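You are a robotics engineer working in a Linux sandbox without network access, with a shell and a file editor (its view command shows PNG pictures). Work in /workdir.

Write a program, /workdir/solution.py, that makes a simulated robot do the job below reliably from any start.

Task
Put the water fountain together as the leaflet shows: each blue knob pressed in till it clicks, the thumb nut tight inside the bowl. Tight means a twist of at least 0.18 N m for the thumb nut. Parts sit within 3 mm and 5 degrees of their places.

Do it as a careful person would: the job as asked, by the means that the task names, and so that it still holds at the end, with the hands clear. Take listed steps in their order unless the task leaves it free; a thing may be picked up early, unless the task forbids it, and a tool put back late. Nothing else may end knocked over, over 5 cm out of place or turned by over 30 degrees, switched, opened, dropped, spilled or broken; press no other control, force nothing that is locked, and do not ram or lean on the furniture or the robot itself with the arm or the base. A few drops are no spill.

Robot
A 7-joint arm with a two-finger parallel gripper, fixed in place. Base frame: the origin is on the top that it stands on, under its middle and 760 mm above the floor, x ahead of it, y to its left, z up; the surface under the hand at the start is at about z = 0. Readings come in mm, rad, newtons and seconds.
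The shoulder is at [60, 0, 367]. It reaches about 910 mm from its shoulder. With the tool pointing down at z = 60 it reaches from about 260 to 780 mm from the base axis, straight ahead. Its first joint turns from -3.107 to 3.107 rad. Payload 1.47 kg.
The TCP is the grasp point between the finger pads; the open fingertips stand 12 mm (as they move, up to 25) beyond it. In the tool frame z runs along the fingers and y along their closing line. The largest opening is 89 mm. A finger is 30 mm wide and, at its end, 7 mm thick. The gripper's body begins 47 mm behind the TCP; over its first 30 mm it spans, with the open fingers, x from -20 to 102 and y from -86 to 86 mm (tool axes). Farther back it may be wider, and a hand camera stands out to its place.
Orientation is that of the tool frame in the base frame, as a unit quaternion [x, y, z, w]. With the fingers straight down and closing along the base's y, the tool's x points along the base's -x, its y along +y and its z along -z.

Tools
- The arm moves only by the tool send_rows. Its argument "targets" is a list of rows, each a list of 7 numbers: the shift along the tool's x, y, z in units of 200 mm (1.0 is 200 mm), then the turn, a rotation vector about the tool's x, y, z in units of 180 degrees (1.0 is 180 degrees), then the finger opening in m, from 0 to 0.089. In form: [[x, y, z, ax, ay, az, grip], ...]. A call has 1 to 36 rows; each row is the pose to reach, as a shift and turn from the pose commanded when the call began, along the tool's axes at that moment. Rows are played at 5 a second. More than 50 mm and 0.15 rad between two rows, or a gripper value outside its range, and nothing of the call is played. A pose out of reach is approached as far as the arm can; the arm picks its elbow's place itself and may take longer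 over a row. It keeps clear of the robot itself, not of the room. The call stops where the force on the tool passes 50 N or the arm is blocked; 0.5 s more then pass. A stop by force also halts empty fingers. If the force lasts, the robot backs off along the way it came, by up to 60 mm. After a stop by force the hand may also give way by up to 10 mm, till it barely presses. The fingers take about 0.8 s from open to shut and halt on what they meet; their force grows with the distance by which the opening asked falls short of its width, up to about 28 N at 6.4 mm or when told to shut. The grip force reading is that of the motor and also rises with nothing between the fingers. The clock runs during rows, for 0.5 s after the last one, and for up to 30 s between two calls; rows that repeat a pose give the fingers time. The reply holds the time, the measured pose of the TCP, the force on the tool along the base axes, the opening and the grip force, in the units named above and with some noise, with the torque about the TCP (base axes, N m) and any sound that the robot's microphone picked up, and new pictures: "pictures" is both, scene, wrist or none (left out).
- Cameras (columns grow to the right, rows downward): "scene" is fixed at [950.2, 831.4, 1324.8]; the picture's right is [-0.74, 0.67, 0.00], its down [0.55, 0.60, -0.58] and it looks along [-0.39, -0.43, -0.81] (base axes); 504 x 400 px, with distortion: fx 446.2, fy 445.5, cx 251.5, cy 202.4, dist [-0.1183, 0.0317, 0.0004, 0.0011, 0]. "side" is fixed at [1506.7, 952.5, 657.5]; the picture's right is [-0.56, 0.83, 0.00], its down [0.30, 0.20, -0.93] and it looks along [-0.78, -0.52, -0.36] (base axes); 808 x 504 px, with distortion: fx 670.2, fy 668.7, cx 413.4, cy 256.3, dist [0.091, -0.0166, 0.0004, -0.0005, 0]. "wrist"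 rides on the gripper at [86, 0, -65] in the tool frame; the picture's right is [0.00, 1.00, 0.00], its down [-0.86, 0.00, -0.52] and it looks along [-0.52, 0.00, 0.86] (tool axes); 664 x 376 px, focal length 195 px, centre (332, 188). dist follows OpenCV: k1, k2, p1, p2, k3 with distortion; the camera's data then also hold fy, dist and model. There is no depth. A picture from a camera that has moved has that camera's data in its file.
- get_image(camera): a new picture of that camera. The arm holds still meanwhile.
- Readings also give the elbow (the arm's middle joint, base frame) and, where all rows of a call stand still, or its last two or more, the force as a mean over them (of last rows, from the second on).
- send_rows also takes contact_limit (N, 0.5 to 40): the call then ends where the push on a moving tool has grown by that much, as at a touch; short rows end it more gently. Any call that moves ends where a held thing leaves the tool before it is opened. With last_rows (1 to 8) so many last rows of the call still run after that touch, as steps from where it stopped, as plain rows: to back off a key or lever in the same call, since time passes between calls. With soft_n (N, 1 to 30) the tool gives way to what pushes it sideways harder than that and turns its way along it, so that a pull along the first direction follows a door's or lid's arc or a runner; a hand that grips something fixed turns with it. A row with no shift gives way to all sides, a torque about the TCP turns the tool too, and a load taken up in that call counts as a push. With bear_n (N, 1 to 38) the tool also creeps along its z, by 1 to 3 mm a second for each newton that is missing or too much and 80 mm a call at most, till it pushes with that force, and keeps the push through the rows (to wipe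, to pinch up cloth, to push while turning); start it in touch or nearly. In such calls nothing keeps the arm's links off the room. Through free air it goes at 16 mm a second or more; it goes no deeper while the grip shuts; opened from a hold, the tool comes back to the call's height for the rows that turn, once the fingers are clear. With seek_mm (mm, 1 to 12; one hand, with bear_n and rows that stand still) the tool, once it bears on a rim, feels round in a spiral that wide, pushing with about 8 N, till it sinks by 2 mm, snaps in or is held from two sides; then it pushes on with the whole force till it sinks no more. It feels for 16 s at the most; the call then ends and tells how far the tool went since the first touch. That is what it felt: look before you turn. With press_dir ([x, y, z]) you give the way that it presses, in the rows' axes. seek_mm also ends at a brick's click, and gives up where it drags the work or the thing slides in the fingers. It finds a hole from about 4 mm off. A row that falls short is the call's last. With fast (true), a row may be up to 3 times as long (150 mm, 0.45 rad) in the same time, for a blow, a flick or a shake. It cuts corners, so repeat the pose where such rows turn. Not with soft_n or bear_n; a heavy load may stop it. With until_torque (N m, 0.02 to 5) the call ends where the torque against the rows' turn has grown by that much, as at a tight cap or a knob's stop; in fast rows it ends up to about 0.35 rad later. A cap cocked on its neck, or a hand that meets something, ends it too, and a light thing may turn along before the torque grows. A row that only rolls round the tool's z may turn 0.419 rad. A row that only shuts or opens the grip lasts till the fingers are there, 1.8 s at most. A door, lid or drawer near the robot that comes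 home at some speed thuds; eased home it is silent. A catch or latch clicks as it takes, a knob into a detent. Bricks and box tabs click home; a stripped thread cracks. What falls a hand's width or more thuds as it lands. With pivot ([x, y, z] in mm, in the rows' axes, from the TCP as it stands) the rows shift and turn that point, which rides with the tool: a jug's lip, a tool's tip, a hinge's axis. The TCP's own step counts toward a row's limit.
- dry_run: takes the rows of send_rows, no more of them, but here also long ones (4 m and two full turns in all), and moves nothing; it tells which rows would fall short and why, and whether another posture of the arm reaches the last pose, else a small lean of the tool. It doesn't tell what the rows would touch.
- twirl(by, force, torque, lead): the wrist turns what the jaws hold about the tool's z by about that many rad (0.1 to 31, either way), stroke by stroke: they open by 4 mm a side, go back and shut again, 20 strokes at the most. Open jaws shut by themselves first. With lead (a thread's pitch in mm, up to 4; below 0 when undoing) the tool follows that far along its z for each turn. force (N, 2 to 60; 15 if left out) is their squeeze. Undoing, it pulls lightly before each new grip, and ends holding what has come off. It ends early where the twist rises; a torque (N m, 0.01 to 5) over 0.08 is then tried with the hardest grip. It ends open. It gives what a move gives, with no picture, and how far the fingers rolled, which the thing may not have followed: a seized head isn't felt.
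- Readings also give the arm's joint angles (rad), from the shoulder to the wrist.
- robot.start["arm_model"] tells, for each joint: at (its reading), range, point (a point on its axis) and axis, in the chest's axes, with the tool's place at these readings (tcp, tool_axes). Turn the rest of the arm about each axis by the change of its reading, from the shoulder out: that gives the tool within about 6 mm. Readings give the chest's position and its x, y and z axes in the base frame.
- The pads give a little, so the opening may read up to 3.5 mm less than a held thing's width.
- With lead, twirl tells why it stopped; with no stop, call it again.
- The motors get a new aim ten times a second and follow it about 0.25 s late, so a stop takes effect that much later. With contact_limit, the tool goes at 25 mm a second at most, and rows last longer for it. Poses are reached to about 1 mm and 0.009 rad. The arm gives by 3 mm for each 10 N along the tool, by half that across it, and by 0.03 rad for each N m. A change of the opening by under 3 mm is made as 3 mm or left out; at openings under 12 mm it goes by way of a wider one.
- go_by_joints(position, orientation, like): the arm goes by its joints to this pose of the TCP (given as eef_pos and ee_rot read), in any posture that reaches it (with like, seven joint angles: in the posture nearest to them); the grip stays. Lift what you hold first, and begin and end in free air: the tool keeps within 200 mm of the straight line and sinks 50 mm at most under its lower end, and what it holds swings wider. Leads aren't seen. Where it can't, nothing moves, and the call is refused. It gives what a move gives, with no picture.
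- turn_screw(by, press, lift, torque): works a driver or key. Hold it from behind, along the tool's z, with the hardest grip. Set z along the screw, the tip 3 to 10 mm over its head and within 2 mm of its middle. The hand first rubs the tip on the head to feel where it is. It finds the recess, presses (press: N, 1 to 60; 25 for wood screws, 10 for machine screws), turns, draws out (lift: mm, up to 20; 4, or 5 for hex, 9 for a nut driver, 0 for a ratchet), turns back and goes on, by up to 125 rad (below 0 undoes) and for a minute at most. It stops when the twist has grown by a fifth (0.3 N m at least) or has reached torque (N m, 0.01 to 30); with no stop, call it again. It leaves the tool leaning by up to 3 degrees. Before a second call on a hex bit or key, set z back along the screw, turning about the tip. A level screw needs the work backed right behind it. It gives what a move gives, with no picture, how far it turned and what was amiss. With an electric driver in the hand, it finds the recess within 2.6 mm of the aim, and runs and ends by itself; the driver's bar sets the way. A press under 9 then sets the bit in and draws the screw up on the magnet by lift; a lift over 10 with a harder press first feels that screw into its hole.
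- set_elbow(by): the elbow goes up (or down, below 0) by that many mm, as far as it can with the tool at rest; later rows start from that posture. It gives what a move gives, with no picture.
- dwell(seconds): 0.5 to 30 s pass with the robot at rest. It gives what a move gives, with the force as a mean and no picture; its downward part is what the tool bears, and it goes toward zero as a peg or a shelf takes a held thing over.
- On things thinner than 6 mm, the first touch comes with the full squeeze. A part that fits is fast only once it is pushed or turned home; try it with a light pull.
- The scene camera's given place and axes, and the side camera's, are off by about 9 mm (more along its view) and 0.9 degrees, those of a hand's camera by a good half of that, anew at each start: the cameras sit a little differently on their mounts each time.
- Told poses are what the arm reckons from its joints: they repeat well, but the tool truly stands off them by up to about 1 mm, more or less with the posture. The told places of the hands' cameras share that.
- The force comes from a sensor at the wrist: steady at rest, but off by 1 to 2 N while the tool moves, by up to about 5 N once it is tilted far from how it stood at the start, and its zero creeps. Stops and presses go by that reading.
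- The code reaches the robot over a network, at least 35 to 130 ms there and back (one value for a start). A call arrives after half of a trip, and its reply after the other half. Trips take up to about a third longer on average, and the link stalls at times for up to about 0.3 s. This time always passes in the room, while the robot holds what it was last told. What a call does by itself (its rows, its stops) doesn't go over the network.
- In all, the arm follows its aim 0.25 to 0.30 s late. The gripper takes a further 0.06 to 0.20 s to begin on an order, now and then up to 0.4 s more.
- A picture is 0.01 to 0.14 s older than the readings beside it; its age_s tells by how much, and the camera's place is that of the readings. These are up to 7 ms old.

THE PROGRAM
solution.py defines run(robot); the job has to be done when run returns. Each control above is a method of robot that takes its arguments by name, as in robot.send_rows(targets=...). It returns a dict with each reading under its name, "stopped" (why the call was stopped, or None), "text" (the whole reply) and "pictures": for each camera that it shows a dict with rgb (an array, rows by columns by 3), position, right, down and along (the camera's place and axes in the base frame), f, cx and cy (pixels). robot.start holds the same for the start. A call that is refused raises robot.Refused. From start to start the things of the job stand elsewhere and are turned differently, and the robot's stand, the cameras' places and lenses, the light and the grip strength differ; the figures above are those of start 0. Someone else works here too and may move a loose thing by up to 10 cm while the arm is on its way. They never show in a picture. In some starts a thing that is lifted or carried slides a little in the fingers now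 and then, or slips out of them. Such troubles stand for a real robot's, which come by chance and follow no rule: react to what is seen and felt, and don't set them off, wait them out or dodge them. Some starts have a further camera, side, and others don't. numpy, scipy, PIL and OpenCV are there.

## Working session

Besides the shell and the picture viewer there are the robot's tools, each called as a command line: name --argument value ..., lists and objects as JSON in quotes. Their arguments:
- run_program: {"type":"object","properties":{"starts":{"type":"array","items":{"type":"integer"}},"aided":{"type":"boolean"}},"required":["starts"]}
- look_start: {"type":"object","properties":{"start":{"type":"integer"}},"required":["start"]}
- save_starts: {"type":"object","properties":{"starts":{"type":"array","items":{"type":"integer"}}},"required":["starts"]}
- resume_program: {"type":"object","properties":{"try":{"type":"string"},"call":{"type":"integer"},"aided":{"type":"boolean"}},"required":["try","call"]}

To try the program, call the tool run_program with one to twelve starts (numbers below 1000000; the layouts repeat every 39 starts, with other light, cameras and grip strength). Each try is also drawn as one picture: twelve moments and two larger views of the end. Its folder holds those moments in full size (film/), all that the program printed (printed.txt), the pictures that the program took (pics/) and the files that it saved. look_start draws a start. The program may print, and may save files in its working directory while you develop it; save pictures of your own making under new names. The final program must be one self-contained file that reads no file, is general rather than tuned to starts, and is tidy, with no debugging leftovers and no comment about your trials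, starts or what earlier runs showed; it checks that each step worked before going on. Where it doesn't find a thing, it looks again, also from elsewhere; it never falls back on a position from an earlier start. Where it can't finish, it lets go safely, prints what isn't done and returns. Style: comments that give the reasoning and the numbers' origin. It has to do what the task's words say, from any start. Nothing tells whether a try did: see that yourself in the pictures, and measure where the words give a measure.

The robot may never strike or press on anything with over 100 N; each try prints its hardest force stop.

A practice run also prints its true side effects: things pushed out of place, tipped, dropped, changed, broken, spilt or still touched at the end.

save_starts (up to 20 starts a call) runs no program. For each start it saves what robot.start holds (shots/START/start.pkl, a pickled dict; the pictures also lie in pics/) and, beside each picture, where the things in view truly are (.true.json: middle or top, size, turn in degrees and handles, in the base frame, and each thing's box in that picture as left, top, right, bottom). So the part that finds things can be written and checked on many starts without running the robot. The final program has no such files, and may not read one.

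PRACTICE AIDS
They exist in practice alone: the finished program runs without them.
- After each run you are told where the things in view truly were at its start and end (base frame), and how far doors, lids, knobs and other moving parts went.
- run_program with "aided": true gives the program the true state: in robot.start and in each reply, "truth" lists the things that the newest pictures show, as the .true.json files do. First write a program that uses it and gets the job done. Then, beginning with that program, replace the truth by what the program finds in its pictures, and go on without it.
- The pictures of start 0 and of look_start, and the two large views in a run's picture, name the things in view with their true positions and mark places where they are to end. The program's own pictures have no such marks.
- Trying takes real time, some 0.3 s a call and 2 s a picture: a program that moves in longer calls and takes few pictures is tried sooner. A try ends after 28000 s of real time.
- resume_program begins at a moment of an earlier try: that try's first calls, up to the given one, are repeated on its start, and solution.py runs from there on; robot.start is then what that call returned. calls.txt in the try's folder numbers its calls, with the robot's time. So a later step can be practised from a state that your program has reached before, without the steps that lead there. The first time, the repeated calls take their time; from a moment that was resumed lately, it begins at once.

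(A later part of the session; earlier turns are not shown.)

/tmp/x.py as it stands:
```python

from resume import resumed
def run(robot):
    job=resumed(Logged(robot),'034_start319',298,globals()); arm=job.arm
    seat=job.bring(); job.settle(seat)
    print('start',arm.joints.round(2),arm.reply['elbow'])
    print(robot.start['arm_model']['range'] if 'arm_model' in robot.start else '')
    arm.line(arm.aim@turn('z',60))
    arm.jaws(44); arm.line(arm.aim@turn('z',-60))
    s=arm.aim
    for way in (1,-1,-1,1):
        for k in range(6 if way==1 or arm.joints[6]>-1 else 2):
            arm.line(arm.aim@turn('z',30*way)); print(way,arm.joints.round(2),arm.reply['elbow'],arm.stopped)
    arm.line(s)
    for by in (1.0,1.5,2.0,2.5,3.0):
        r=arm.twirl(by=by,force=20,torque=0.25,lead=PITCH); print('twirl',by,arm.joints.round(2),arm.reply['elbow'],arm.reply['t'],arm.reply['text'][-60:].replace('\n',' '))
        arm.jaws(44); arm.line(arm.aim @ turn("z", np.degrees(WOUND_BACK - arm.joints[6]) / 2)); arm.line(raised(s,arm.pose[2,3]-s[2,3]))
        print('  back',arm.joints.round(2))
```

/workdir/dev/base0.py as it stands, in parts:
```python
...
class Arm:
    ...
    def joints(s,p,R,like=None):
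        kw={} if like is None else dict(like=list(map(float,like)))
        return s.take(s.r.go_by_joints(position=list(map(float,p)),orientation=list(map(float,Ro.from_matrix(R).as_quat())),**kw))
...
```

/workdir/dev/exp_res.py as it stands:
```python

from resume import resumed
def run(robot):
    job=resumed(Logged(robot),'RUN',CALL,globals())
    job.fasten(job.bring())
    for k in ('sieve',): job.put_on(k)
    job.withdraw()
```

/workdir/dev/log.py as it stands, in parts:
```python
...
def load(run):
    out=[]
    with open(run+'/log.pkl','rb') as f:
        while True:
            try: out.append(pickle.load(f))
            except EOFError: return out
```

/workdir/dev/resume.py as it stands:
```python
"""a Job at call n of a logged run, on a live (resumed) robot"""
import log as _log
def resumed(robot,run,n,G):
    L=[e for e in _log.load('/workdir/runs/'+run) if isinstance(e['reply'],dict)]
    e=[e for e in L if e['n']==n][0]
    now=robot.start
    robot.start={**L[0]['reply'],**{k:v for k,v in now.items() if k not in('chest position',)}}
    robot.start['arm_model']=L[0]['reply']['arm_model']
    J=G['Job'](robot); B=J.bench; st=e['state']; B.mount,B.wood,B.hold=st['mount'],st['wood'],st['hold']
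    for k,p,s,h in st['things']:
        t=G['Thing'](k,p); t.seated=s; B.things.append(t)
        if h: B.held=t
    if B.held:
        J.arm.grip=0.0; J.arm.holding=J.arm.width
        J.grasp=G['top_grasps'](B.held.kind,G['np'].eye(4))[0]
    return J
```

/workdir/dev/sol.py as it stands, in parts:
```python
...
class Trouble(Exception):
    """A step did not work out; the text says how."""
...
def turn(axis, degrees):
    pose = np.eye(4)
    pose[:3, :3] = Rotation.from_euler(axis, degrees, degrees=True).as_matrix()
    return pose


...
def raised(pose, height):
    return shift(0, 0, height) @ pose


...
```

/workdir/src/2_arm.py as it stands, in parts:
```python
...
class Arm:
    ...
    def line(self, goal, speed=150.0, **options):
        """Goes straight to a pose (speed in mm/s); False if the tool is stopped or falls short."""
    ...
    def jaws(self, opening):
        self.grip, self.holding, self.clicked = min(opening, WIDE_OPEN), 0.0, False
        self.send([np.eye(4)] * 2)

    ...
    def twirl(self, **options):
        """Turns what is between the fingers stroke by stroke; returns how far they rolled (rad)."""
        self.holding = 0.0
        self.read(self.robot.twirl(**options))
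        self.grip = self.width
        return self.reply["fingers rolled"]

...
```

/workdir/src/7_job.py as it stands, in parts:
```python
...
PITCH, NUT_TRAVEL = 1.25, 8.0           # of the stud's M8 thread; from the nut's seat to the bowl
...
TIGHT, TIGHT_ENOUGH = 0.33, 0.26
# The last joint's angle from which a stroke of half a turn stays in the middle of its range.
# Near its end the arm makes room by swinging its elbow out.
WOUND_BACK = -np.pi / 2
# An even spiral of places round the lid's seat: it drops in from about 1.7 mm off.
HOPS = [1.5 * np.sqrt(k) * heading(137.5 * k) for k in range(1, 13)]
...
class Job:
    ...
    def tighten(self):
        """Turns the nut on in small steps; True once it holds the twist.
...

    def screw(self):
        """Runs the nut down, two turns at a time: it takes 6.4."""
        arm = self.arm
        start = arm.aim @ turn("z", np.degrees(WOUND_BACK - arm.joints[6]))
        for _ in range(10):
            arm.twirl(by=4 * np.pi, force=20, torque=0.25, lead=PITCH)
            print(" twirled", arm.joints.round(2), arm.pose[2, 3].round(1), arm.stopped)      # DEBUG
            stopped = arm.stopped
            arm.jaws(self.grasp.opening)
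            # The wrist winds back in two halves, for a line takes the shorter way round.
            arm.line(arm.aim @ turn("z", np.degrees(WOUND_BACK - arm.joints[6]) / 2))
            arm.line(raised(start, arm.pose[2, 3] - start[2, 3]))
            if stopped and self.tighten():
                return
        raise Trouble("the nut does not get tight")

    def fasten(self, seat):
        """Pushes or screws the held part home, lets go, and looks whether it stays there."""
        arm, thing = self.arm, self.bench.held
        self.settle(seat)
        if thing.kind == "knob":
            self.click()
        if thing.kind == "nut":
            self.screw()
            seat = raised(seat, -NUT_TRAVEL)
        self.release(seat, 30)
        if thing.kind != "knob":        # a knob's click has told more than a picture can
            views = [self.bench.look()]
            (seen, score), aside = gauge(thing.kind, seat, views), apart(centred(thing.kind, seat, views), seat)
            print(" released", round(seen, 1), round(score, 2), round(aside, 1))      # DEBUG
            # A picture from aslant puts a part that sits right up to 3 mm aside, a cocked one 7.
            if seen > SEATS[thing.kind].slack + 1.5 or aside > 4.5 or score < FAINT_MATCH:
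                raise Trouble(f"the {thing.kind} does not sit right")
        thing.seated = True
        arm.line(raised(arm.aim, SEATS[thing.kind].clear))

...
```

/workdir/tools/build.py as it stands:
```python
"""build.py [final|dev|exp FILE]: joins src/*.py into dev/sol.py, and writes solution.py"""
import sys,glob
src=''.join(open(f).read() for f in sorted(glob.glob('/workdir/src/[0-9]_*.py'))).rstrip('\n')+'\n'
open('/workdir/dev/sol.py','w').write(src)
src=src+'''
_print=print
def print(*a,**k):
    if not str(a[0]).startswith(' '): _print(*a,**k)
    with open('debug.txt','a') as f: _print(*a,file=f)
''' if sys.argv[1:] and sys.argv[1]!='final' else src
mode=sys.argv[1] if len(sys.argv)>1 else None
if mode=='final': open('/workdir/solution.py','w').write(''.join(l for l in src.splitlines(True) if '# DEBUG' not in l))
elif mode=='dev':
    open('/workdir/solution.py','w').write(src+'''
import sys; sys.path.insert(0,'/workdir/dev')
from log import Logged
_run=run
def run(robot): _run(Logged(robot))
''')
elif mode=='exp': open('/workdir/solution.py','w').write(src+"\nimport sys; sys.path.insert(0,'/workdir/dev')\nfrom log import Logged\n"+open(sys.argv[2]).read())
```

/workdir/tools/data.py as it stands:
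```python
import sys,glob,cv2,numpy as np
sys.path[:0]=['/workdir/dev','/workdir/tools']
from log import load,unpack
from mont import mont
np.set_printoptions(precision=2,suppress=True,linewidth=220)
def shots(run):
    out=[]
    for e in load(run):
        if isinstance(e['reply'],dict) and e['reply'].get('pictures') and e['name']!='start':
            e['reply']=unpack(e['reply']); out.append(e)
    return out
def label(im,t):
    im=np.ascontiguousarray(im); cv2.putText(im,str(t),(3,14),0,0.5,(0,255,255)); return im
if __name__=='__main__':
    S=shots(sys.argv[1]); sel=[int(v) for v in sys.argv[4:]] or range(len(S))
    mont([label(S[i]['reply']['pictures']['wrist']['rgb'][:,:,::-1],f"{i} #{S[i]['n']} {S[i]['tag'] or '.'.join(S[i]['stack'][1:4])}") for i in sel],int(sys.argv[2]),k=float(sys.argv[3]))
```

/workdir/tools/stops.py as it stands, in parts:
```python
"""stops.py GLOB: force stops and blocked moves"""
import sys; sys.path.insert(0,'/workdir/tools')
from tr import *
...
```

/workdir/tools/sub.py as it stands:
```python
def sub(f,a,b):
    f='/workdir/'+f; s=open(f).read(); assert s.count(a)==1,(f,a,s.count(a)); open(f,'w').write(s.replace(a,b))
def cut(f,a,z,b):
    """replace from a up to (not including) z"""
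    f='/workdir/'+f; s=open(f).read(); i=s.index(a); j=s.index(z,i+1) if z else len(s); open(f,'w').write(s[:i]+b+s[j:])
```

resume_program --try "034_start319" --call 298

```text
start 319: the program ran to its end; ended at 682 s after 50 calls; force stops 0; side effects: none; picture: runs/037_start319/film.png
truly, at the start (base frame, mm): fountain foot middle [350.0, -10.0, 80.0], turned 90.0 degrees; tap cross middle [382.0, -220.0, 19.0], turned 144.0 degrees; cork washer middle [320.0, -324.0, 4.0], turned 62.0 degrees; glass bowl middle [195.0, -330.0, 38.0], turned 90.0 degrees; ice sieve middle [335.0, 325.0, 16.0], turned 90.0 degrees; domed lid middle [349.0, 165.0, 33.0], turned 84.0 degrees; tap knob middle [229.0, 137.0, 12.0], turned 128.0 degrees; tap knob middle [251.0, 454.0, 12.0], turned -98.0 degrees; tap knob middle [291.0, 415.0, 12.0], turned -169.0 degrees; tap knob middle [215.0, 214.0, 12.0], turned -174.0 degrees; thumb nut middle [257.0, -467.0, 16.0], turned -60.0 degrees
truly, at the end (base frame, mm): fountain foot middle [350.0, -10.0, 80.0], turned 90.0 degrees; tap cross middle [350.0, -10.0, 118.0], turned 90.0 degrees; cork washer middle [350.0, -10.0, 141.0], turned 46.0 degrees; glass bowl middle [350.0, -9.0, 183.0], turned 179.0 degrees; ice sieve middle [335.0, 324.0, 16.0], turned 90.0 degrees; domed lid middle [349.0, 165.0, 33.0], turned 84.0 degrees; tap knob middle [350.0, 82.0, 142.0], turned 45.0 degrees; tap knob middle [350.0, -102.0, 142.0], turned -60.0 degrees; tap knob middle [442.0, -10.0, 142.0], turned 0.0 degrees; tap knob middle [258.0, -10.0, 142.0], turned -30.0 degrees; thumb nut middle [350.0, -10.0, 180.0], turned 149.0 degrees; knob holder middle [208.0, 341.0, 10.0], turned 179.0 degrees
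start [-0.01 -0.44 -0.02  2.83 -0.01  0.75 -1.41] [-16.9, 0.1, 655.2]
[[-3.05433, 3.05433], [-2.02458, 2.05949], [-3.05433, 3.05433], [-0.05236, 3.15905], [-3.05433, 3.05433], [-1.65806, 3.10669], [-3.05433, 3.05433]]
1 [-0.08 -0.44  0.05  2.83  0.03  0.74 -0.92] [-16.1, 8.9, 654.9] None
1 [-0.16 -0.44  0.14  2.83  0.09  0.75 -0.44] [-15.0, 20.0, 654.1] None
1 [-0.25 -0.45  0.24  2.83  0.15  0.75  0.04] [-15.0, 32.1, 652.9] None
1 [-0.37 -0.46  0.36  2.83  0.23  0.77  0.49] [-15.2, 48.9, 650.9] None
1 [-0.46 -0.48  0.46  2.82  0.3   0.77  0.97] [-13.0, 62.0, 649.0] None
1 [-0.55 -0.5   0.56  2.82  0.37  0.79  1.44] [-11.9, 77.0, 645.1] None
-1 [-0.44 -0.48  0.45  2.82  0.29  0.77  0.97] [-12.9, 60.1, 648.9] None
-1 [-0.35 -0.46  0.34  2.83  0.22  0.76  0.5 ] [-14.1, 45.1, 652.2] None
-1 [-0.25 -0.44  0.23  2.83  0.15  0.75  0.04] [-15.1, 31.1, 653.0] None
-1 [-0.18 -0.44  0.16  2.83  0.1   0.75 -0.45] [-16.0, 21.9, 654.1] None
-1 [-0.08 -0.44  0.05  2.83  0.03  0.74 -0.93] [-16.2, 8.9, 654.9] None
-1 [ 0.02 -0.44 -0.05  2.83 -0.03  0.74 -1.4 ] [-16.0, -4.1, 655.0] None
-1 [ 0.11 -0.44 -0.16  2.83 -0.1   0.75 -1.87] [-16.9, -17.1, 653.9] None
-1 [ 0.21 -0.45 -0.27  2.83 -0.17  0.75 -2.35] [-17.9, -31.1, 653.0] None
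1 [ 0.09 -0.44 -0.14  2.83 -0.08  0.75 -1.88] [-17.0, -13.9, 654.0] None
1 [ 0.   -0.44 -0.04  2.83 -0.02  0.75 -1.4 ] [-16.0, -3.1, 655.1] None
1 [-0.08 -0.44  0.05  2.83  0.03  0.75 -0.92] [-16.0, 9.1, 654.9] None
1 [-0.17 -0.44  0.14  2.83  0.09  0.75 -0.44] [-15.0, 21.1, 653.8] None
1 [-0.26 -0.45  0.24  2.83  0.15  0.75  0.03] [-15.1, 31.9, 652.8] None
1 [-0.34 -0.46  0.33  2.83  0.22  0.76  0.5 ] [-14.8, 44.9, 652.0] None
twirl 1.0 [-0.1  -0.43  0.07  2.83  0.04  0.74 -0.45] [-15.0, 11.0, 654.7] 621.2 1.0, 0.0], [0.0, 0.0, 1.0]] fingers rolled: 0.995 strokes: 1
twirl 1.5 [-0.13 -0.43  0.1   2.83  0.07  0.74  0.03] [-14.0, 15.0, 654.8] 632.5 1.0, 0.0], [0.0, 0.0, 1.0]] fingers rolled: 1.501 strokes: 2
twirl 2.0 [-0.2  -0.44  0.18  2.83  0.12  0.75  0.49] [-14.0, 25.2, 654.1] 645.2 1.0, 0.0], [0.0, 0.0, 1.0]] fingers rolled: 2.007 strokes: 2
twirl 2.5 [-0.28 -0.44  0.26  2.83  0.17  0.75  0.95] [-13.0, 35.2, 652.8] 659.1 1.0, 0.0], [0.0, 0.0, 1.0]] fingers rolled: 2.496 strokes: 2
twirl 3.0 [-0.35 -0.45  0.35  2.82  0.21  0.76  1.42] [-11.8, 45.9, 651.8] 674.3 1.0, 0.0], [0.0, 0.0, 1.0]] fingers rolled: 3.002 strokes: 2
```

```bash
cd /workdir && cat > /tmp/e3.py <<'E'
import sys; sys.path.insert(0,'/workdir/tools')
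from sub import *
cut('src/7_job.py','''    def screw(self):''','''    def fasten(self, seat):''','''    def screw(self):
        """Runs the nut down, which takes 13 strokes, and tightens it.

        Left to go back by itself between strokes, the arm may swing its elbow far out.
        """
        arm, sunk = self.arm, 0.0
        start = arm.aim @ turn("z", np.degrees(WOUND_BACK - arm.joints[6]))
        for _ in range(24):
            sunk += PITCH / (2 * np.pi) * arm.twirl(by=STROKE, force=20, torque=0.25, lead=PITCH)
            print(" twirled", arm.joints.round(2), arm.pose[2, 3].round(1), arm.stopped)      # DEBUG
            stopped = arm.stopped
            arm.jaws(self.grasp.opening)
            # Half of the way first, for a line takes the shorter way round.
            arm.line(arm.aim @ turn("z", np.degrees(WOUND_BACK - arm.joints[6]) / 2))
            arm.line(raised(start, -min(sunk, NUT_TRAVEL)))
            if stopped and self.tighten():
                return
        raise Trouble("the nut does not get tight")

''')
cut('src/7_job.py','''# The last joint's angle from which''','''# An even spiral''','''# A stroke on the nut, and the last joint's angle that keeps it in the middle of that joint's range.
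STROKE, WOUND_BACK = 3.0, -1.5
''')
sub('src/2_arm.py','''"""Turns what is between the fingers stroke by stroke; returns how far they rolled (rad)."""''','''"""Turns what is between the fingers and opens them; returns how far they rolled (rad)."""''')
E
python /tmp/e3.py; sed "s/'RUN',CALL/'034_start319',298/" dev/exp_res.py > /tmp/x.py; python tools/build.py exp /tmp/x.py
```

```text
(no output)
```

resume_program --try "034_start319" --call 298 --aided true

```text
start 319: the program ran to its end; ended at 836 s after 96 calls; force stops 0; side effects: none; picture: runs/038_start319/film.png
truly, at the start (base frame, mm): fountain foot middle [350.0, -10.0, 80.0], turned 90.0 degrees; tap cross middle [382.0, -220.0, 19.0], turned 144.0 degrees; cork washer middle [320.0, -324.0, 4.0], turned 62.0 degrees; glass bowl middle [195.0, -330.0, 38.0], turned 90.0 degrees; ice sieve middle [335.0, 325.0, 16.0], turned 90.0 degrees; domed lid middle [349.0, 165.0, 33.0], turned 84.0 degrees; tap knob middle [229.0, 137.0, 12.0], turned 128.0 degrees; tap knob middle [251.0, 454.0, 12.0], turned -98.0 degrees; tap knob middle [291.0, 415.0, 12.0], turned -169.0 degrees; tap knob middle [215.0, 214.0, 12.0], turned -174.0 degrees; thumb nut middle [257.0, -467.0, 16.0], turned -60.0 degrees
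truly, at the end (base frame, mm): fountain foot middle [350.0, -10.0, 80.0], turned 89.0 degrees; tap cross middle [350.0, -10.0, 118.0], turned 89.0 degrees; cork washer middle [350.0, -11.0, 141.0], turned 45.0 degrees; glass bowl middle [350.0, -9.0, 182.0], turned 178.0 degrees; ice sieve middle [350.0, -10.0, 220.0], turned 30.0 degrees; domed lid middle [349.0, 165.0, 33.0], turned 84.0 degrees; tap knob middle [352.0, 82.0, 142.0], turned 44.0 degrees; tap knob middle [349.0, -102.0, 142.0], turned -61.0 degrees; tap knob middle [442.0, -12.0, 142.0], turned -1.0 degrees; tap knob middle [258.0, -8.0, 142.0], turned -31.0 degrees; thumb nut middle [350.0, -10.0, 174.0], turned 48.0 degrees
```

```bash
cd /workdir && cat runs/038_start319/debug.txt; python tools/tr.py runs/038_start319 50 70 nut | cut -c1-200
```

```text
 over nut 0.1 1.2 0.78
 twirled [-0.42 -0.47  0.42  2.82  0.27  0.77  1.38] 209.7 None
 twirled [-0.33 -0.45  0.32  2.82  0.2   0.76  1.34] 209.2 None
 twirled [-0.32 -0.45  0.32  2.82  0.19  0.77  1.35] 210.1 None
 twirled [-0.31 -0.45  0.3   2.83  0.19  0.75  1.34] 208.3 None
 twirled [-0.3  -0.45  0.3   2.83  0.19  0.75  1.35] 209.0 None
 twirled [-0.3  -0.44  0.29  2.82  0.18  0.75  1.36] 207.4 None
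 twirled [-0.3  -0.44  0.29  2.83  0.18  0.75  1.35] 207.7 None
 twirled [-0.3  -0.44  0.28  2.83  0.18  0.74  1.36] 206.3 None
 twirled [-0.29 -0.44  0.28  2.83  0.18  0.74  1.35] 205.9 None
 twirled [-0.29 -0.43  0.27  2.83  0.17  0.74  1.36] 205.7 None
 twirled [-0.29 -0.43  0.28  2.83  0.17  0.74  1.37] 204.8 None
 twirled [-0.28 -0.43  0.27  2.83  0.18  0.73  1.35] 203.8 None
 twirled [ 0.08 -0.42 -0.12  2.83 -0.08  0.72 -0.56] 203.4 the twist at the wrist rose to the torque asked for
 twists [0.   0.34]
 released 0.8 0.79 0.4
 near sieve [0.75 0.65]
 over sieve 0.0 2.0 0.27
 released 1.9 0.33 0.4
50 745s screw.line.send  [350.  -10.2 204.2] F [-0.5  0.  -0.6] w 42.0  
51 753s fasten.screw.twirl {'by': 3.0, 'force': 20, 'torque': 0.25, 'lead': 1.25} [350.  -10.2 203.8] F [-0.3  0.1 -0.3] w 44.7 fingers rolled: 3.002 | strokes: 2 
52 754s screw.jaws.send  [350.  -10.2 203.8] F [-0.3  0.1 -0.3] w 42.0  
53 757s screw.line.send  [350.3 -10.3 203.6] F [-0.3 -0.1 -0.4] w 42.0  
54 761s screw.line.send  [349.9 -10.7 204.1] F [ 0.   0.  -0.4] w 42.0  
55 776s fasten.screw.twirl {'by': 3.0, 'force': 20, 'torque': 0.25, 'lead': 1.25} [350.  -10.4 203.4] F [ 0.1  0.2 -0.4] w 44.1 fingers rolled: 1.833 | strokes: 3 | stopped: the twist at the wrist ros
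56 777s screw.jaws.send  [349.9 -10.4 203.4] F [ 0.1  0.  -0.4] w 44.1  
57 778s screw.line.send  [349.7 -10.1 203. ] F [ 0.1 -0.1 -0.6] w 44.1  
58 780s screw.line.send  [350.  -10.7 203.7] F [ 0.  -0.1 -0.5] w 44.1  
59 781s tighten.jaws.send  [350.2 -10.7 203.9] F [-0.4  0.  -0.2] w 29.7  
60 782s tighten.line.send  [350.2 -10.7 203.9] F [-2.8  0.   4.3] w 29.7  
61 783s screw.tighten.send  [350.2 -10.9 203.9] F [-4.3 -2.   7.4] w 29.7  
62 784s tighten.twist.send  [350.2 -10.9 203.9] F [-4.3 -1.9  7.5] w 29.7  
63 785s tighten.twist.send  [350.2 -10.9 203.9] F [-4.3 -1.8  7.5] w 29.7  
64 786s tighten.twist.send  [350.2 -10.9 203.9] F [-4.3 -1.7  7.5] w 29.7  
65 787s tighten.twist.send  [350.2 -10.9 203.9] F [-4.3 -1.7  7.5] w 29.7  
66 788s tighten.twist.send  [350.2 -10.9 203.9] F [-4.3 -1.6  7.4] w 29.7  
67 788s tighten.twist.send  [350.2 -10.9 203.9] F [-4.3 -1.6  7.4] w 29.7  
68 790s tighten.jaws.send  [350.2 -10.9 203.9] F [-0.1  0.  -0.3] w 42.9  
69 791s tighten.line.send  [349.6  -9.8 204. ] F [-0.2  0.1 -0.4] w 42.9  
70 792s release.jaws.send  [349.6  -9.8 204. ] F [-0.1  0.1 -0.4] w 42.9  
```

```bash
cd /workdir
python tools/build.py dev
```

```text
(no output)
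```

run_program --starts '[399,400,401,402,403,404]' --aided true

```text
start 399: the program ran to its end; ended at 1027 s after 539 calls; force stops 0; side effects: none; picture: runs/039_start399/film.png
truly, at the start (base frame, mm): fountain foot middle [372.0, 48.0, 80.0], turned 92.0 degrees; tap cross middle [390.0, -165.0, 19.0], turned 137.0 degrees; cork washer middle [473.0, -494.0, 4.0], turned 137.0 degrees; glass bowl middle [253.0, -256.0, 38.0], turned 84.0 degrees; ice sieve middle [385.0, 375.0, 16.0], turned 90.0 degrees; domed lid middle [430.0, 212.0, 33.0], turned 90.0 degrees; tap knob middle [311.0, 272.0, 12.0], turned 127.0 degrees; tap knob middle [269.0, 225.0, 12.0], turned 64.0 degrees; tap knob middle [260.0, 551.0, 12.0], turned 84.0 degrees; tap knob middle [319.0, 477.0, 12.0], turned 65.0 degrees; thumb nut middle [259.0, -410.0, 16.0], turned 124.0 degrees; knob holder middle [260.0, 390.0, 10.0], turned 180.0 degrees
truly, at the end (base frame, mm): fountain foot middle [372.0, 47.0, 80.0], turned 91.0 degrees; tap cross middle [373.0, 47.0, 118.0], turned -179.0 degrees; cork washer middle [373.0, 48.0, 141.0], turned -134.0 degrees; glass bowl middle [372.0, 48.0, 182.0], turned -171.0 degrees; ice sieve middle [372.0, 49.0, 220.0], turned 48.0 degrees; domed lid middle [372.0, 48.0, 248.0], turned 61.0 degrees; tap knob middle [371.0, 139.0, 142.0], turned 31.0 degrees; tap knob middle [374.0, -45.0, 142.0], turned -55.0 degrees; tap knob middle [281.0, 46.0, 142.0], turned -180.0 degrees; tap knob middle [465.0, 49.0, 142.0], turned -44.0 degrees; thumb nut middle [372.0, 47.0, 174.0], turned 45.0 degrees
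With the knob: a part slipped in the fingers.
With the knob: a part slipped out of the fingers.
The fountain is put together.

start 400: the program ran to its end; ended at 1229 s after 643 calls; force stops 0; side effects: none; picture: runs/039_start400/film.png
truly, at the start (base frame, mm): fountain foot middle [350.0, 90.0, 80.0], turned 90.0 degrees; tap cross middle [365.0, -100.0, 19.0], turned 135.0 degrees; cork washer middle [199.0, -326.0, 4.0], turned -160.0 degrees; glass bowl middle [232.0, -197.0, 38.0], turned 102.0 degrees; ice sieve middle [335.0, 425.0, 16.0], turned 90.0 degrees; domed lid middle [374.0, 254.0, 33.0], turned 91.0 degrees; tap knob middle [251.0, 607.0, 12.0], turned -99.0 degrees; tap knob middle [205.0, 179.0, 12.0], turned 179.0 degrees; tap knob middle [277.0, 303.0, 11.0], turned -24.0 degrees; tap knob middle [319.0, 542.0, 12.0], turned 138.0 degrees; thumb nut middle [361.0, -390.0, 16.0], turned -89.0 degrees; knob holder middle [224.0, 415.0, 10.0], turned -173.0 degrees; leaflet middle [21.0, 578.0, 133.0], turned 74.0 degrees
truly, at the end (base frame, mm): fountain foot middle [350.0, 90.0, 80.0], turned 90.0 degrees; tap cross middle [350.0, 90.0, 118.0], turned 180.0 degrees; cork washer middle [351.0, 90.0, 141.0], turned -27.0 degrees; glass bowl middle [350.0, 91.0, 182.0], turned -121.0 degrees; ice sieve middle [349.0, 90.0, 220.0], turned 47.0 degrees; domed lid middle [349.0, 90.0, 248.0], turned 83.0 degrees; tap knob middle [350.0, -2.0, 142.0], turned -68.0 degrees; tap knob middle [258.0, 90.0, 142.0], turned 120.0 degrees; tap knob middle [351.0, 182.0, 142.0], turned 103.0 degrees; tap knob middle [442.0, 90.0, 142.0], turned -59.0 degrees; thumb nut middle [350.0, 90.0, 174.0], turned -18.0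 degrees
With the knob: a part slipped out of the fingers.
With the nut: a part slipped out of the fingers.
With the lid: a part slipped out of the fingers.
The fountain is put together.

start 401: the program ran to its end; ended at 4336 s after 4026 calls; force stops 0; side effects: none; picture: runs/039_start401/film.png
truly, at the start (base frame, mm): fountain foot middle [380.0, 199.0, 80.0], turned 96.0 degrees; tap cross middle [415.0, 0.0, 19.0], turned 135.0 degrees; cork washer middle [382.0, -325.0, 4.0], turned -110.0 degrees; glass bowl middle [245.0, -130.0, 38.0], turned 90.0 degrees; ice sieve middle [385.0, 525.0, 16.0], turned 90.0 degrees; domed lid middle [425.0, 375.0, 33.0], turned 91.0 degrees; tap knob middle [318.0, 366.0, 12.0], turned 95.0 degrees; tap knob middle [402.0, 632.0, 12.0], turned 19.0 degrees; tap knob middle [262.0, 346.0, 12.0], turned 7.0 degrees; tap knob middle [299.0, 665.0, 12.0], turned -169.0 degrees; thumb nut middle [349.0, -195.0, 16.0], turned -146.0 degrees
truly, at the end (base frame, mm): fountain foot middle [381.0, 199.0, 80.0], turned 96.0 degrees; tap cross middle [380.0, 200.0, 118.0], turned -174.0 degrees; cork washer middle [380.0, 200.0, 141.0], turned -12.0 degrees; glass bowl middle [379.0, 199.0, 183.0], turned -109.0 degrees; ice sieve middle [385.0, 525.0, 16.0], turned 90.0 degrees; domed lid middle [425.0, 375.0, 33.0], turned 91.0 degrees; tap knob middle [289.0, 190.0, 142.0], turned 97.0 degrees; tap knob middle [390.0, 108.0, 142.0], turned -28.0 degrees; tap knob middle [371.0, 291.0, 142.0], turned 80.0 degrees; tap knob middle [472.0, 209.0, 142.0], turned 8.0 degrees; thumb nut middle [367.0, 199.0, 166.0], turned -174.0 degrees
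With the knob: a part slipped out of the fingers.
With the nut: the arm did not get through (out of reach).
With the nut: the arm did not get through (out of reach).
With the nut: the nut does not get tight.
With the nut: no nut is to be seen.
With the nut: no nut is to be seen.
With the nut: the fingers closed to 0 mm on the nut.
With the nut: no nut is to be seen.
With the nut: no nut is to be seen.
Not done: the nut, sieve, lid still to go on.

start 402: the program ran to its end; ended at 891 s after 422 calls; force stops 0; side effects: none; picture: runs/039_start402/film.png
truly, at the start (base frame, mm): fountain foot middle [394.0, 103.0, 80.0], turned 92.0 degrees; tap cross middle [475.0, -128.0, 19.0], turned 153.0 degrees; cork washer middle [271.0, -183.0, 4.0], turned 99.0 degrees; glass bowl middle [261.0, -357.0, 38.0], turned 11.0 degrees; ice sieve middle [368.0, 450.0, 16.0], turned 94.0 degrees; domed lid middle [430.0, 262.0, 33.0], turned 90.0 degrees; tap knob middle [334.0, 331.0, 12.0], turned 70.0 degrees; tap knob middle [256.0, 293.0, 12.0], turned 66.0 degrees; tap knob middle [359.0, 566.0, 12.0], turned -8.0 degrees; tap knob middle [312.0, 591.0, 12.0], turned -7.0 degrees; thumb nut middle [394.0, -345.0, 16.0], turned -19.0 degrees
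truly, at the end (base frame, mm): fountain foot middle [394.0, 103.0, 80.0], turned 94.0 degrees; tap cross middle [394.0, 103.0, 118.0], turned -176.0 degrees; cork washer middle [394.0, 102.0, 141.0], turned -88.0 degrees; glass bowl middle [393.0, 103.0, 182.0], turned 165.0 degrees; ice sieve middle [393.0, 103.0, 220.0], turned 51.0 degrees; domed lid middle [394.0, 103.0, 248.0], turned 92.0 degrees; tap knob middle [302.0, 97.0, 142.0], turned 94.0 degrees; tap knob middle [485.0, 110.0, 142.0], turned -30.0 degrees; tap knob middle [400.0, 11.0, 142.0], turned -38.0 degrees; tap knob middle [387.0, 195.0, 142.0], turned 34.0 degrees; thumb nut middle [394.0, 103.0, 174.0], turned 59.0 degrees
The fountain is put together.

start 403: the program ran to its end; ended at 879 s after 417 calls; force stops 0; side effects: none; picture: runs/039_start403/film.png
truly, at the start (base frame, mm): fountain foot middle [400.0, 90.0, 80.0], turned 90.0 degrees; tap cross middle [431.0, -126.0, 19.0], turned 129.0 degrees; cork washer middle [234.0, -339.0, 4.0], turned 75.0 degrees; glass bowl middle [245.0, -230.0, 38.0], turned 90.0 degrees; ice sieve middle [385.0, 425.0, 16.0], turned 90.0 degrees; domed lid middle [430.0, 262.0, 33.0], turned 90.0 degrees; tap knob middle [287.0, 613.0, 12.0], turned 13.0 degrees; tap knob middle [321.0, 219.0, 12.0], turned -25.0 degrees; tap knob middle [264.0, 449.0, 25.0], turned 95.0 degrees; tap knob middle [319.0, 567.0, 12.0], turned -159.0 degrees; thumb nut middle [381.0, -326.0, 16.0], turned 89.0 degrees; leaflet middle [55.0, 541.0, 133.0], turned 69.0 degrees; knob holder middle [267.0, 422.0, 10.0], turned -175.0 degrees
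truly, at the end (base frame, mm): fountain foot middle [400.0, 89.0, 80.0], turned 90.0 degrees; tap cross middle [400.0, 90.0, 118.0], turned -180.0 degrees; cork washer middle [401.0, 90.0, 141.0], turned -165.0 degrees; glass bowl middle [400.0, 91.0, 182.0], turned -135.0 degrees; ice sieve middle [401.0, 90.0, 220.0], turned 48.0 degrees; domed lid middle [401.0, 91.0, 248.0], turned 75.0 degrees; tap knob middle [400.0, 182.0, 142.0], turned 31.0 degrees; tap knob middle [308.0, 89.0, 142.0], turned 75.0 degrees; tap knob middle [492.0, 90.0, 142.0], turned 60.0 degrees; tap knob middle [401.0, -2.0, 142.0], turned -51.0 degrees; thumb nut middle [400.0, 89.0, 174.0], turned 23.0 degrees
The fountain is put together.

start 404: the program ran to its end; ended at 1045 s after 497 calls; force stops 0; side effects: none; picture: runs/039_start404/film.png
truly, at the start (base frame, mm): fountain foot middle [394.0, 103.0, 80.0], turned 91.0 degrees; tap cross middle [480.0, -119.0, 19.0], turned 152.0 degrees; cork washer middle [383.0, -187.0, 4.0], turned 72.0 degrees; glass bowl middle [251.0, -269.0, 38.0], turned 87.0 degrees; ice sieve middle [385.0, 425.0, 16.0], turned 90.0 degrees; domed lid middle [407.0, 268.0, 33.0], turned 92.0 degrees; tap knob middle [303.0, 364.0, 12.0], turned 12.0 degrees; tap knob middle [292.0, 301.0, 12.0], turned 149.0 degrees; tap knob middle [311.0, 569.0, 12.0], turned 122.0 degrees; tap knob middle [267.0, 594.0, 12.0], turned -105.0 degrees; thumb nut middle [302.0, -385.0, 16.0], turned 35.0 degrees; knob holder middle [260.0, 440.0, 10.0], turned 180.0 degrees; leaflet middle [66.0, 546.0, 133.0], turned 73.0 degrees
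truly, at the end (base frame, mm): fountain foot middle [395.0, 102.0, 80.0], turned 90.0 degrees; tap cross middle [395.0, 102.0, 118.0], turned 180.0 degrees; cork washer middle [395.0, 103.0, 141.0], turned 147.0 degrees; glass bowl middle [395.0, 103.0, 182.0], turned -138.0 degrees; ice sieve middle [394.0, 102.0, 220.0], turned 47.0 degrees; domed lid middle [393.0, 103.0, 248.0], turned 77.0 degrees; tap knob middle [303.0, 103.0, 142.0], turned 120.0 degrees; tap knob middle [395.0, 10.0, 142.0], turned -109.0 degrees; tap knob middle [395.0, 194.0, 142.0], turned 29.0 degrees; tap knob middle [487.0, 102.0, 142.0], turned 24.0 degrees; thumb nut middle [395.0, 102.0, 174.0], turned 61.0 degrees
The fountain is put together.
```

```bash
cd /workdir && grep -v "^ twirled" runs/039_start401/debug.txt | head -70; python - <<'E'
import sys; sys.path.insert(0,'tools')
from ds import *
L=load('runs/039_start401')
last=None
for e in L:
    s='.'.join(e['stack'][:4])
    if s!=last and e['n']>280 and e['n']<520 and isinstance(e['reply'],dict): print(e['n'],s,np.round(e['reply']['eef_pos']),e['reply']['width'])
    last=s
E
```

```text
 near cross [0.65 0.52]
 over cross 20.9 17.8 0.31
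 over cross 3.8 1.4 0.3
 released 1.5 0.32 1.2
 sockets 0.33 [-1.  -0.8]
 near knob [0.5  0.49]
 pitch 5 [0.2 0.  0.3]
 over knob 0.3 5.4 0.04
 snap 14
 sockets 0.28 [-1.  -0.8]
 near knob [0.51 0.55]
 pitch 2 [ 0.1 -0.1  0.4]
 over knob -1.5 4.4 0.01
 snap 26
 sockets 0.29 [-0.4 -1.2]
 near knob [0.51 0.5 ]
 pitch -2 [-0.2 -0.   0.1]
 over knob -2.6 -3.1 0.02
 snap 26
 sockets 0.26 [-0.6 -1.2]
 near knob [ 0.45 -0.  ]
 replan knob
 sockets 0.27 [-0.8 -0.8]
 replan knob
 sockets 0.27 [-0.5 -0.9]
 near knob [0.44 0.42]
 pitch 3 [0.2 0.1 0.1]
With the knob: a part slipped out of the fingers.
 foot [-0.6  0.2] 0.57
 sockets 0.27 [-1.4 -0.8]
 near knob [0.41 0.47]
 pitch 12 [-0.   0.1  0.6]
 sockets 0.28 [-0.8 -1. ]
 near knob [0.5  0.53]
 pitch 7 [0.6 0.2 0.2]
 over knob -2.4 -2.9 0.03
 snap 14
 near washer [0.68 0.71]
 over washer 0.2 -0.6 0.48
 released -0.1 0.5 0.9
 near bowl [0.66 0.67]
 over bowl 6.6 -0.8 0.15
 released 0.0 0.36 0.9
With the nut: the arm did not get through (out of reach).
 foot [-0.7 -0.2] 0.4
With the nut: the arm did not get through (out of reach).
 foot [-0.6 -0.4] 0.42
 near nut [0.62 0.65]
 near nut [0.74 0.76]
 near nut [0.7  0.72]
 over nut 1.5 1.5 0.68
 twists [ 0.   -0.01  0.    0.    0.   -0.01 -0.01 -0.01 -0.01 -0.01 -0.01 -0.
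 -0.01 -0.   -0.01  0.   -0.   -0.01 -0.   -0.01]
 twists [ 0.   -0.01 -0.   -0.01 -0.01 -0.01 -0.    0.   -0.01  0.   -0.01  0.
  0.    0.    0.    0.    0.   -0.    0.    0.  ]
 twists [ 0.    0.   -0.01 -0.01 -0.01 -0.   -0.   -0.    0.    0.    0.   -0.
 -0.01  0.    0.    0.   -0.    0.   -0.   -0.01]
 twists [ 0.   -0.    0.   -0.01 -0.   -0.01 -0.   -0.01 -0.01 -0.    0.   -0.
 -0.   -0.01  0.   -0.01  0.    0.   -0.   -0.01]
 twists [ 0.    0.    0.   -0.   -0.   -0.    0.   -0.    0.   -0.01 -0.   -0.
 -0.01 -0.01 -0.01 -0.01 -0.01 -0.01 -0.01 -0.  ]
 twists [ 0.   -0.   -0.   -0.01 -0.01 -0.   -0.01  0.   -0.01 -0.01 -0.01 -0.01
 -0.01 -0.   -0.01 -0.   -0.   -0.01 -0.01 -0.01]
 twists [ 0.   -0.   -0.01 -0.01 -0.01 -0.01 -0.01 -0.01 -0.   -0.01 -0.   -0.01
 -0.01 -0.01 -0.01 -0.   -0.01 -0.01 -0.01 -0.01]
 twists [ 0.   -0.01 -0.01 -0.01 -0.01 -0.01 -0.01 -0.01  0.   -0.01 -0.01 -0.01
 -0.01 -0.01 -0.02 -0.01 -0.   -0.01 -0.01 -0.  ]
 twists [ 0.   -0.   -0.01 -0.01 -0.   -0.01 -0.01 -0.01 -0.01 -0.01  0.   -0.01
  0.   -0.01 -0.01 -0.   -0.01  0.    0.   -0.01]
 twists [ 0.    0.    0.   -0.   -0.    0.   -0.01  0.   -0.01  0.    0.    0.
282 put_on.step.take.jaws [577.  60.  31.] 22.8
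283 put_on.step.line.send [577.  60. 136.] 22.8
284 put_on.step.bring.lower [577.  60. 195.] 22.8
290 put_on.step.fasten.settle [489. 207. 164.] 22.5
292 put_on.step.fasten.click [490. 207. 162.] 22.5
294 put_on.step.fasten.release [491. 206. 162.] 35.1
296 put_on.step.fasten.line [488. 207. 207.] 35.1
297 put_on.step.take.go [488. 207. 220.] 35.1
301 put_on.step.take.jaws [ 382. -325.  130.] 56.4
302 put_on.step.take.look [ 382. -325.  130.] 56.4
303 put_on.step.take.line [ 382. -325.  130.] 56.4
305 put_on.step.take.look [ 382. -325.   61.] 56.4
306 put_on.step.take.line [ 382. -325.   61.] 56.4
308 put_on.step.take.jaws [ 382. -325.   26.] 41.1
309 put_on.step.line.send [ 382. -324.  131.] 41.1
310 put_on.step.bring.lower [479. -47. 183.] 41.1
314 put_on.step.fasten.settle [381. 200. 163.] 41.1
316 put_on.step.fasten.release [380. 199. 161.] 56.1
318 put_on.step.fasten.look [380. 200. 190.] 56.1
319 put_on.step.fasten.line [380. 200. 226.] 56.1
320 put_on.step.take.go [403.  94. 218.] 56.1
324 put_on.step.take.jaws [ 297. -162.  185.] 22.8
325 put_on.step.take.look [ 297. -162.  185.] 22.8
326 put_on.step.take.line [ 299. -162.  185.] 22.8
328 put_on.step.take.look [ 299. -162.  115.] 22.8
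329 put_on.step.take.line [ 299. -162.  115.] 22.8
331 put_on.step.take.jaws [ 298. -162.   80.] 4.8
332 put_on.step.line.send [ 298. -161.  185.] 4.8
333 put_on.step.bring.lower [ 299. -161.  215.] 4.8
338 put_on.step.fasten.settle [344. 251. 231.] 4.8
340 put_on.step.fasten.release [344. 251. 230.] 22.8
342 put_on.step.fasten.look [343. 250. 260.] 22.8
343 put_on.step.fasten.line [344. 250. 287.] 22.8
344 put_on.step.take.go [343. 250. 342.] 22.8
350 put_on.let_go.jaws.send [ 332. -170.  306.] 30.9
351 put_on.let_go.line.send [ 333. -170.  380.] 30.9
352 put_on.survey.tour.glance [522.  69. 431.] 30.9
373 put_on.step.take.go [597. 249. 343.] 30.9
377 put_on.let_go.jaws.send [ 331. -171.  312.] 38.7
378 put_on.let_go.line.send [ 330. -171.  379.] 38.7
379 put_on.survey.tour.glance [521.  68. 432.] 38.7
400 put_on.step.take.go [532. -37. 157.] 38.7
402 put_on.step.take.jaws [ 346. -192.  136.] 44.1
403 put_on.step.take.look [ 346. -192.  136.] 44.1
404 put_on.step.take.line [ 347. -192.  136.] 44.1
406 put_on.step.take.look [ 347. -191.   66.] 44.1
407 put_on.step.take.line [ 347. -191.   66.] 44.1
409 put_on.step.take.jaws [ 347. -191.   31.] 30.0
410 put_on.step.line.send [ 346. -191.  136.] 30.0
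411 put_on.step.lay_down.lower [ 446. -187.  132.] 30.0
415 put_on.step.lay_down.release [ 523. -197.   31.] 44.1
417 put_on.step.take.go [ 522. -198.  165.] 44.1
421 put_on.step.take.jaws [ 540. -184.  135.] 40.8
422 put_on.step.take.look [ 540. -183.  135.] 40.8
423 put_on.step.take.line [ 539. -184.  135.] 40.8
425 put_on.step.take.look [ 538. -183.   66.] 40.8
426 put_on.step.take.line [ 538. -183.   66.] 40.8
428 put_on.step.take.jaws [ 539. -183.   30.] 30.0
429 put_on.step.line.send [ 539. -183.  135.] 30.0
430 put_on.step.lay_down.lower [ 539. -183.  165.] 30.0
438 put_on.step.lay_down.release [ 526. -215.   50.] 40.8
440 put_on.step.take.go [ 523. -218.  142.] 40.8
442 put_on.step.take.jaws [ 520. -200.  158.] 44.1
443 put_on.step.take.look [ 520. -200.  158.] 44.1
444 put_on.step.take.line [ 520. -200.  158.] 44.1
446 put_on.step.take.look [ 520. -200.   88.] 44.1
447 put_on.step.take.line [ 520. -200.   88.] 44.1
449 put_on.step.take.jaws [ 520. -200.   54.] 29.7
450 put_on.step.line.send [ 520. -200.  159.] 29.7
451 put_on.step.bring.lower [ 520. -200.  189.] 29.7
456 put_on.step.fasten.settle [381. 200. 213.] 28.8
458 put_on.step.fasten.screw [380. 199. 212.] 44.1
```

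```bash
cd /workdir && python tools/tr.py runs/039_start401 333 350 bowl nut washer | cut -c1-330;  python tools/tr.py runs/039_start401 373 377 nut | cut -c1-330; python tools/tr.py runs/039_start401 449 475 nut bowl | cut -c1-300; grep "^ twirled" runs/039_start401/debug.txt | head -30
```

```text
333 584s travel.line.send  [ 298.6 -161.4  215.3] F [ 0.3 -0.3 -2.8] w 4.8  
334 587s lower.go.travel  [567.4  32.8 224.4] F [ 0.   0.1 -2.5] w 4.8  
335 589s lower.go.travel  [343.7 249.3 276.8] F [ 0.3  0.  -2.6] w 4.8  
336 590s lower.look.send  [343.9 249.5 276.2] F [ 0.1  0.1 -2.7] w 4.8  *bowl[-0.4  0.6 -7. ] t1 nut[-0.3 -0.1  0.5] t93 washer[ 0.8  0.2 -0. ] t0
337 594s lower.line.send {'contact_limit': 4} [343.5 250.3 231.4] F [-0.2 -0.3 -2.2] w 4.8 stopped in row 18: the force on the tool changed by as much as was asked; the commanded pose now lies on the row's line, as far along as the tool got 
338 597s settle.press.send {'bear_n': 4} [343.7 250.6 231.1] F [-0.6  0.4  1.4] w 4.8  
339 598s arrived.look.send  [343.7 250.7 231. ] F [0.1 0.  0.7] w 4.8  *bowl[-0.3 -0.4 -6.2] t0 nut[-0.3 -0.1  0.5] t93 washer[ 0.8  0.2 -0. ] t0
340 599s release.jaws.send  [344.  250.7 229.9] F [ 0.  -0.1  0.3] w 22.8  
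341 600s release.line.send  [343.5 250.  259.8] F [-0.2  0.4 -0.1] w 22.8  
342 601s fasten.look.send  [343.2 249.7 260. ] F [-0.  -0.1  0.1] w 22.8  bowl[-0.2  0.2  0.5] t0 nut[-0.3 -0.1  0.5] t93 washer[ 0.8  0.2 -0. ] t0
343 602s fasten.line.send  [344.1 250.5 287.4] F [0.3 0.1 0.2] w 22.8  
344 603s travel.line.send  [343.3 250.1 342.3] F [ 0.2  0.3 -0.2] w 22.8  
345 604s take.go.travel  [404.8 286.5 349.4] F [ 0.2 -0.1  0.6] w 22.8  
346 606s take.go.travel  [487.5 197.2 364.6] F [0.7 0.1 0.9] w 22.8  
347 607s take.go.travel  [482.7   6.3 354.5] F [0.8 0.1 0.9] w 22.8  
348 609s take.go.travel  [ 332.2 -170.8  342.6] F [ 1.3  0.1 -0.4] w 22.8  
349 610s travel.line.send  [ 332.1 -170.2  306. ] F [0.6 0.1 0. ] w 22.8 out of reach, approached as far as the arm can: row 2 (row 2: the arm would meet the robot's body; short by 15.0 mm and 0.0 rad) 
350 611s let_go.jaws.send  [ 332.  -170.2  306. ] F [ 0.6  0.1 -0. ] w 30.9  
373 646s travel.line.send  [597.1 249.2 342.6] F [ 0.1 -0.2 -0.1] w 30.9  
374 648s take.go.travel  [597.9 134.3 383.8] F [ 0.4 -0.1  0.8] w 30.9  
375 650s take.go.travel  [ 330.6 -170.3  342.4] F [ 0.9 -0.2  0. ] w 30.9  
376 651s travel.line.send  [ 330.7 -170.6  311.5] F [1.  0.  0.1] w 30.9 out of reach, approached as far as the arm can: row 2 (row 2: the arm would meet the robot's body; short by 21.0 mm and 0.0 rad) 
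377 652s let_go.jaws.send  [ 330.7 -170.7  311.5] F [0.8 0.  0.1] w 38.7  
449 781s take.jaws.send  [ 520.  -199.8   53.8] F [-0.  -0.4  0.2] w 29.7  
450 783s step.line.send  [ 519.8 -200.   158.7] F [ 0.2 -0.1 -0.9] w 29.7  
451 784s travel.line.send  [ 520.  -200.3  188.6] F [ 0.2 -0.3 -1.2] w 29.7  
452 786s lower.go.travel  [660.3  45.2 180.6] F [ 0.   0.1 -0.9] w 28.8  
453 788s lower.go.travel  [380.  199.7 313.4] F [ 0.4 -0.3 -1.3] w 28.8  
454 789s lower.look.send  [379.8 199.8 313.1] F [ 0.3 -0.1 -1. ] w 28.8  bowl[-0.2  0.2  0.5] t0 *nut[-2.8  4.2  1.1] t0
455 797s lower.line.send {'contact_limit': 4} [380.6 199.4 212.7] F [-0.1 -0.1  0.3] w 28.8 stopped in row 36: the force on the tool changed by as much as was asked; the commanded pose now lies on the row's line, as far along as the tool got 
456 799s settle.press.send {'bear_n': 4} [380.7 199.5 212.7] F [-1.  -0.6  2.6] w 28.8  
457 800s arrived.look.send  [380.7 199.5 212.7] F [-1.  -0.6  2.6] w 28.8  bowl[-0.2  0.2  0.5] t0 *nut[-2.7  4.5  1.5] t0
458 808s fasten.screw.twirl {'by': 3.0, 'force': 20, 'torque': 0.25, 'lead': 1.25} [380.2 198.7 211.7] F [ 0.  -0.   0.6] w 44.1 fingers rolled: 3.002 | strokes: 2 
459 809s screw.jaws.send  [380.2 198.7 211.6] F [ 0.2 -0.2 -0.2] w 44.1  
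460 812s screw.line.send  [380.2 198.5 211.9] F [ 0.7 -0.7  2.3] w 44.1  
461 816s screw.line.send  [381.1 199.5 213.2] F [ 0.3 -1.4  2.7] w 44.1  
462 818s fasten.screw.twirl {'by': 3.0, 'force': 20, 'torque': 0.25, 'lead': 1.25} [380.3 199.2 212.3] F [ 0.2 -0.3  0.1] w 0.0 fingers rolled: 0.0 | strokes: 0 | stopped: the jaws are shut, and hold nothing 
463 820s screw.jaws.send  [380.1 199.2 212.3] F [-0.2 -0.4  0.3] w 42.3  
464 821s screw.line.send  [380.1 199.2 212.3] F [-0.6 -0.6  0.4] w 42.3  
465 821s screw.line.send  [380.6 200.  212.4] F [-0.9 -0.4  0.5] w 42.3  
466 823s tighten.jaws.send  [380.7 199.9 212. ] F [-0.1 -0.2  0.1] w 0.0  
467 824s tighten.line.send  [380.9 199.9 210. ] F [ 0.5 -0.2  0.4] w 0.0  
468 825s screw.tighten.send  [380.8 199.9 209.9] F [ 0.4 -0.1  0.3] w 0.0  
469 826s tighten.twist.send  [380.8 199.9 209.9] F [ 0.4 -0.2  0.3] w 0.0  
470 827s tighten.twist.send  [380.8 199.9 209.9] F [ 0.4 -0.2  0.3] w 0.0  
471 828s tighten.twist.send  [380.8 199.9 209.9] F [ 0.4 -0.2  0.3] w 0.0  
472 828s tighten.twist.send  [380.8 199.9 209.9] F [ 0.4 -0.2  0.3] w 0.0  
473 829s tighten.twist.send  [380.8 199.9 209.9] F [ 0.4 -0.2  0.3] w 0.0  
474 830s tighten.twist.send  [380.9 199.9 209.9] F [ 0.4 -0.2  0.3] w 0.0  
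475 831s screw.tighten.send  [380.8 199.9 209.8] F [ 0.2 -0.2  0. ] w 0.0  
 twirled [ 0.33 -0.13  0.23  2.54  0.04  0.72  1.42] 211.7 None
 twirled [ 0.52 -0.12  0.04  2.54  0.01  0.72 -1.5 ] 212.3 the jaws are shut, and hold nothing
 twirled [ 0.51 -0.12  0.05  2.54  0.01  0.72 -1.5 ] 212.9 the jaws are shut, and hold nothing
 twirled [ 0.5  -0.12  0.06  2.54  0.01  0.72 -1.51] 211.4 the jaws are shut, and hold nothing
 twirled [ 0.49 -0.12  0.06  2.54  0.02  0.73 -1.51] 212.6 the jaws are shut, and hold nothing
 twirled [ 0.49 -0.12  0.07  2.54  0.01  0.72 -1.5 ] 211.5 the jaws are shut, and hold nothing
 twirled [ 0.48 -0.12  0.07  2.54  0.02  0.73 -1.52] 212.1 the jaws are shut, and hold nothing
 twirled [ 0.48 -0.12  0.08  2.54  0.01  0.72 -1.5 ] 211.9 the jaws are shut, and hold nothing
 twirled [ 0.47 -0.12  0.08  2.54  0.02  0.72 -1.52] 212.0 the jaws are shut, and hold nothing
 twirled [ 0.47 -0.12  0.09  2.53  0.02  0.73 -1.51] 212.6 the jaws are shut, and hold nothing
 twirled [ 0.46 -0.12  0.09  2.54  0.02  0.72 -1.52] 212.3 the jaws are shut, and hold nothing
 twirled [ 0.46 -0.12  0.1   2.54  0.01  0.72 -1.51] 212.1 the jaws are shut, and hold nothing
 twirled [ 0.45 -0.12  0.1   2.54  0.01  0.72 -1.5 ] 211.9 the jaws are shut, and hold nothing
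 twirled [ 0.45 -0.12  0.1   2.54  0.02  0.73 -1.52] 212.2 the jaws are shut, and hold nothing
 twirled [ 0.45 -0.12  0.11  2.54  0.02  0.72 -1.52] 211.6 the jaws are shut, and hold nothing
 twirled [ 0.44 -0.12  0.11  2.54  0.01  0.72 -1.5 ] 212.0 the jaws are shut, and hold nothing
 twirled [ 0.44 -0.12  0.12  2.54  0.02  0.72 -1.51] 212.2 the jaws are shut, and hold nothing
 twirled [ 0.44 -0.12  0.12  2.54  0.03  0.73 -1.52] 212.4 the jaws are shut, and hold nothing
 twirled [ 0.44 -0.12  0.12  2.54  0.03  0.72 -1.52] 211.9 the jaws are shut, and hold nothing
 twirled [ 0.44 -0.12  0.13  2.54  0.01  0.73 -1.51] 212.6 the jaws are shut, and hold nothing
 twirled [ 0.43 -0.12  0.12  2.54  0.03  0.72 -1.52] 211.5 the jaws are shut, and hold nothing
 twirled [ 0.43 -0.12  0.13  2.54  0.02  0.72 -1.52] 212.2 the jaws are shut, and hold nothing
 twirled [ 0.43 -0.12  0.13  2.54  0.02  0.72 -1.52] 212.2 the jaws are shut, and hold nothing
 twirled [ 0.43 -0.12  0.13  2.53  0.03  0.73 -1.51] 211.7 the jaws are shut, and hold nothing
```

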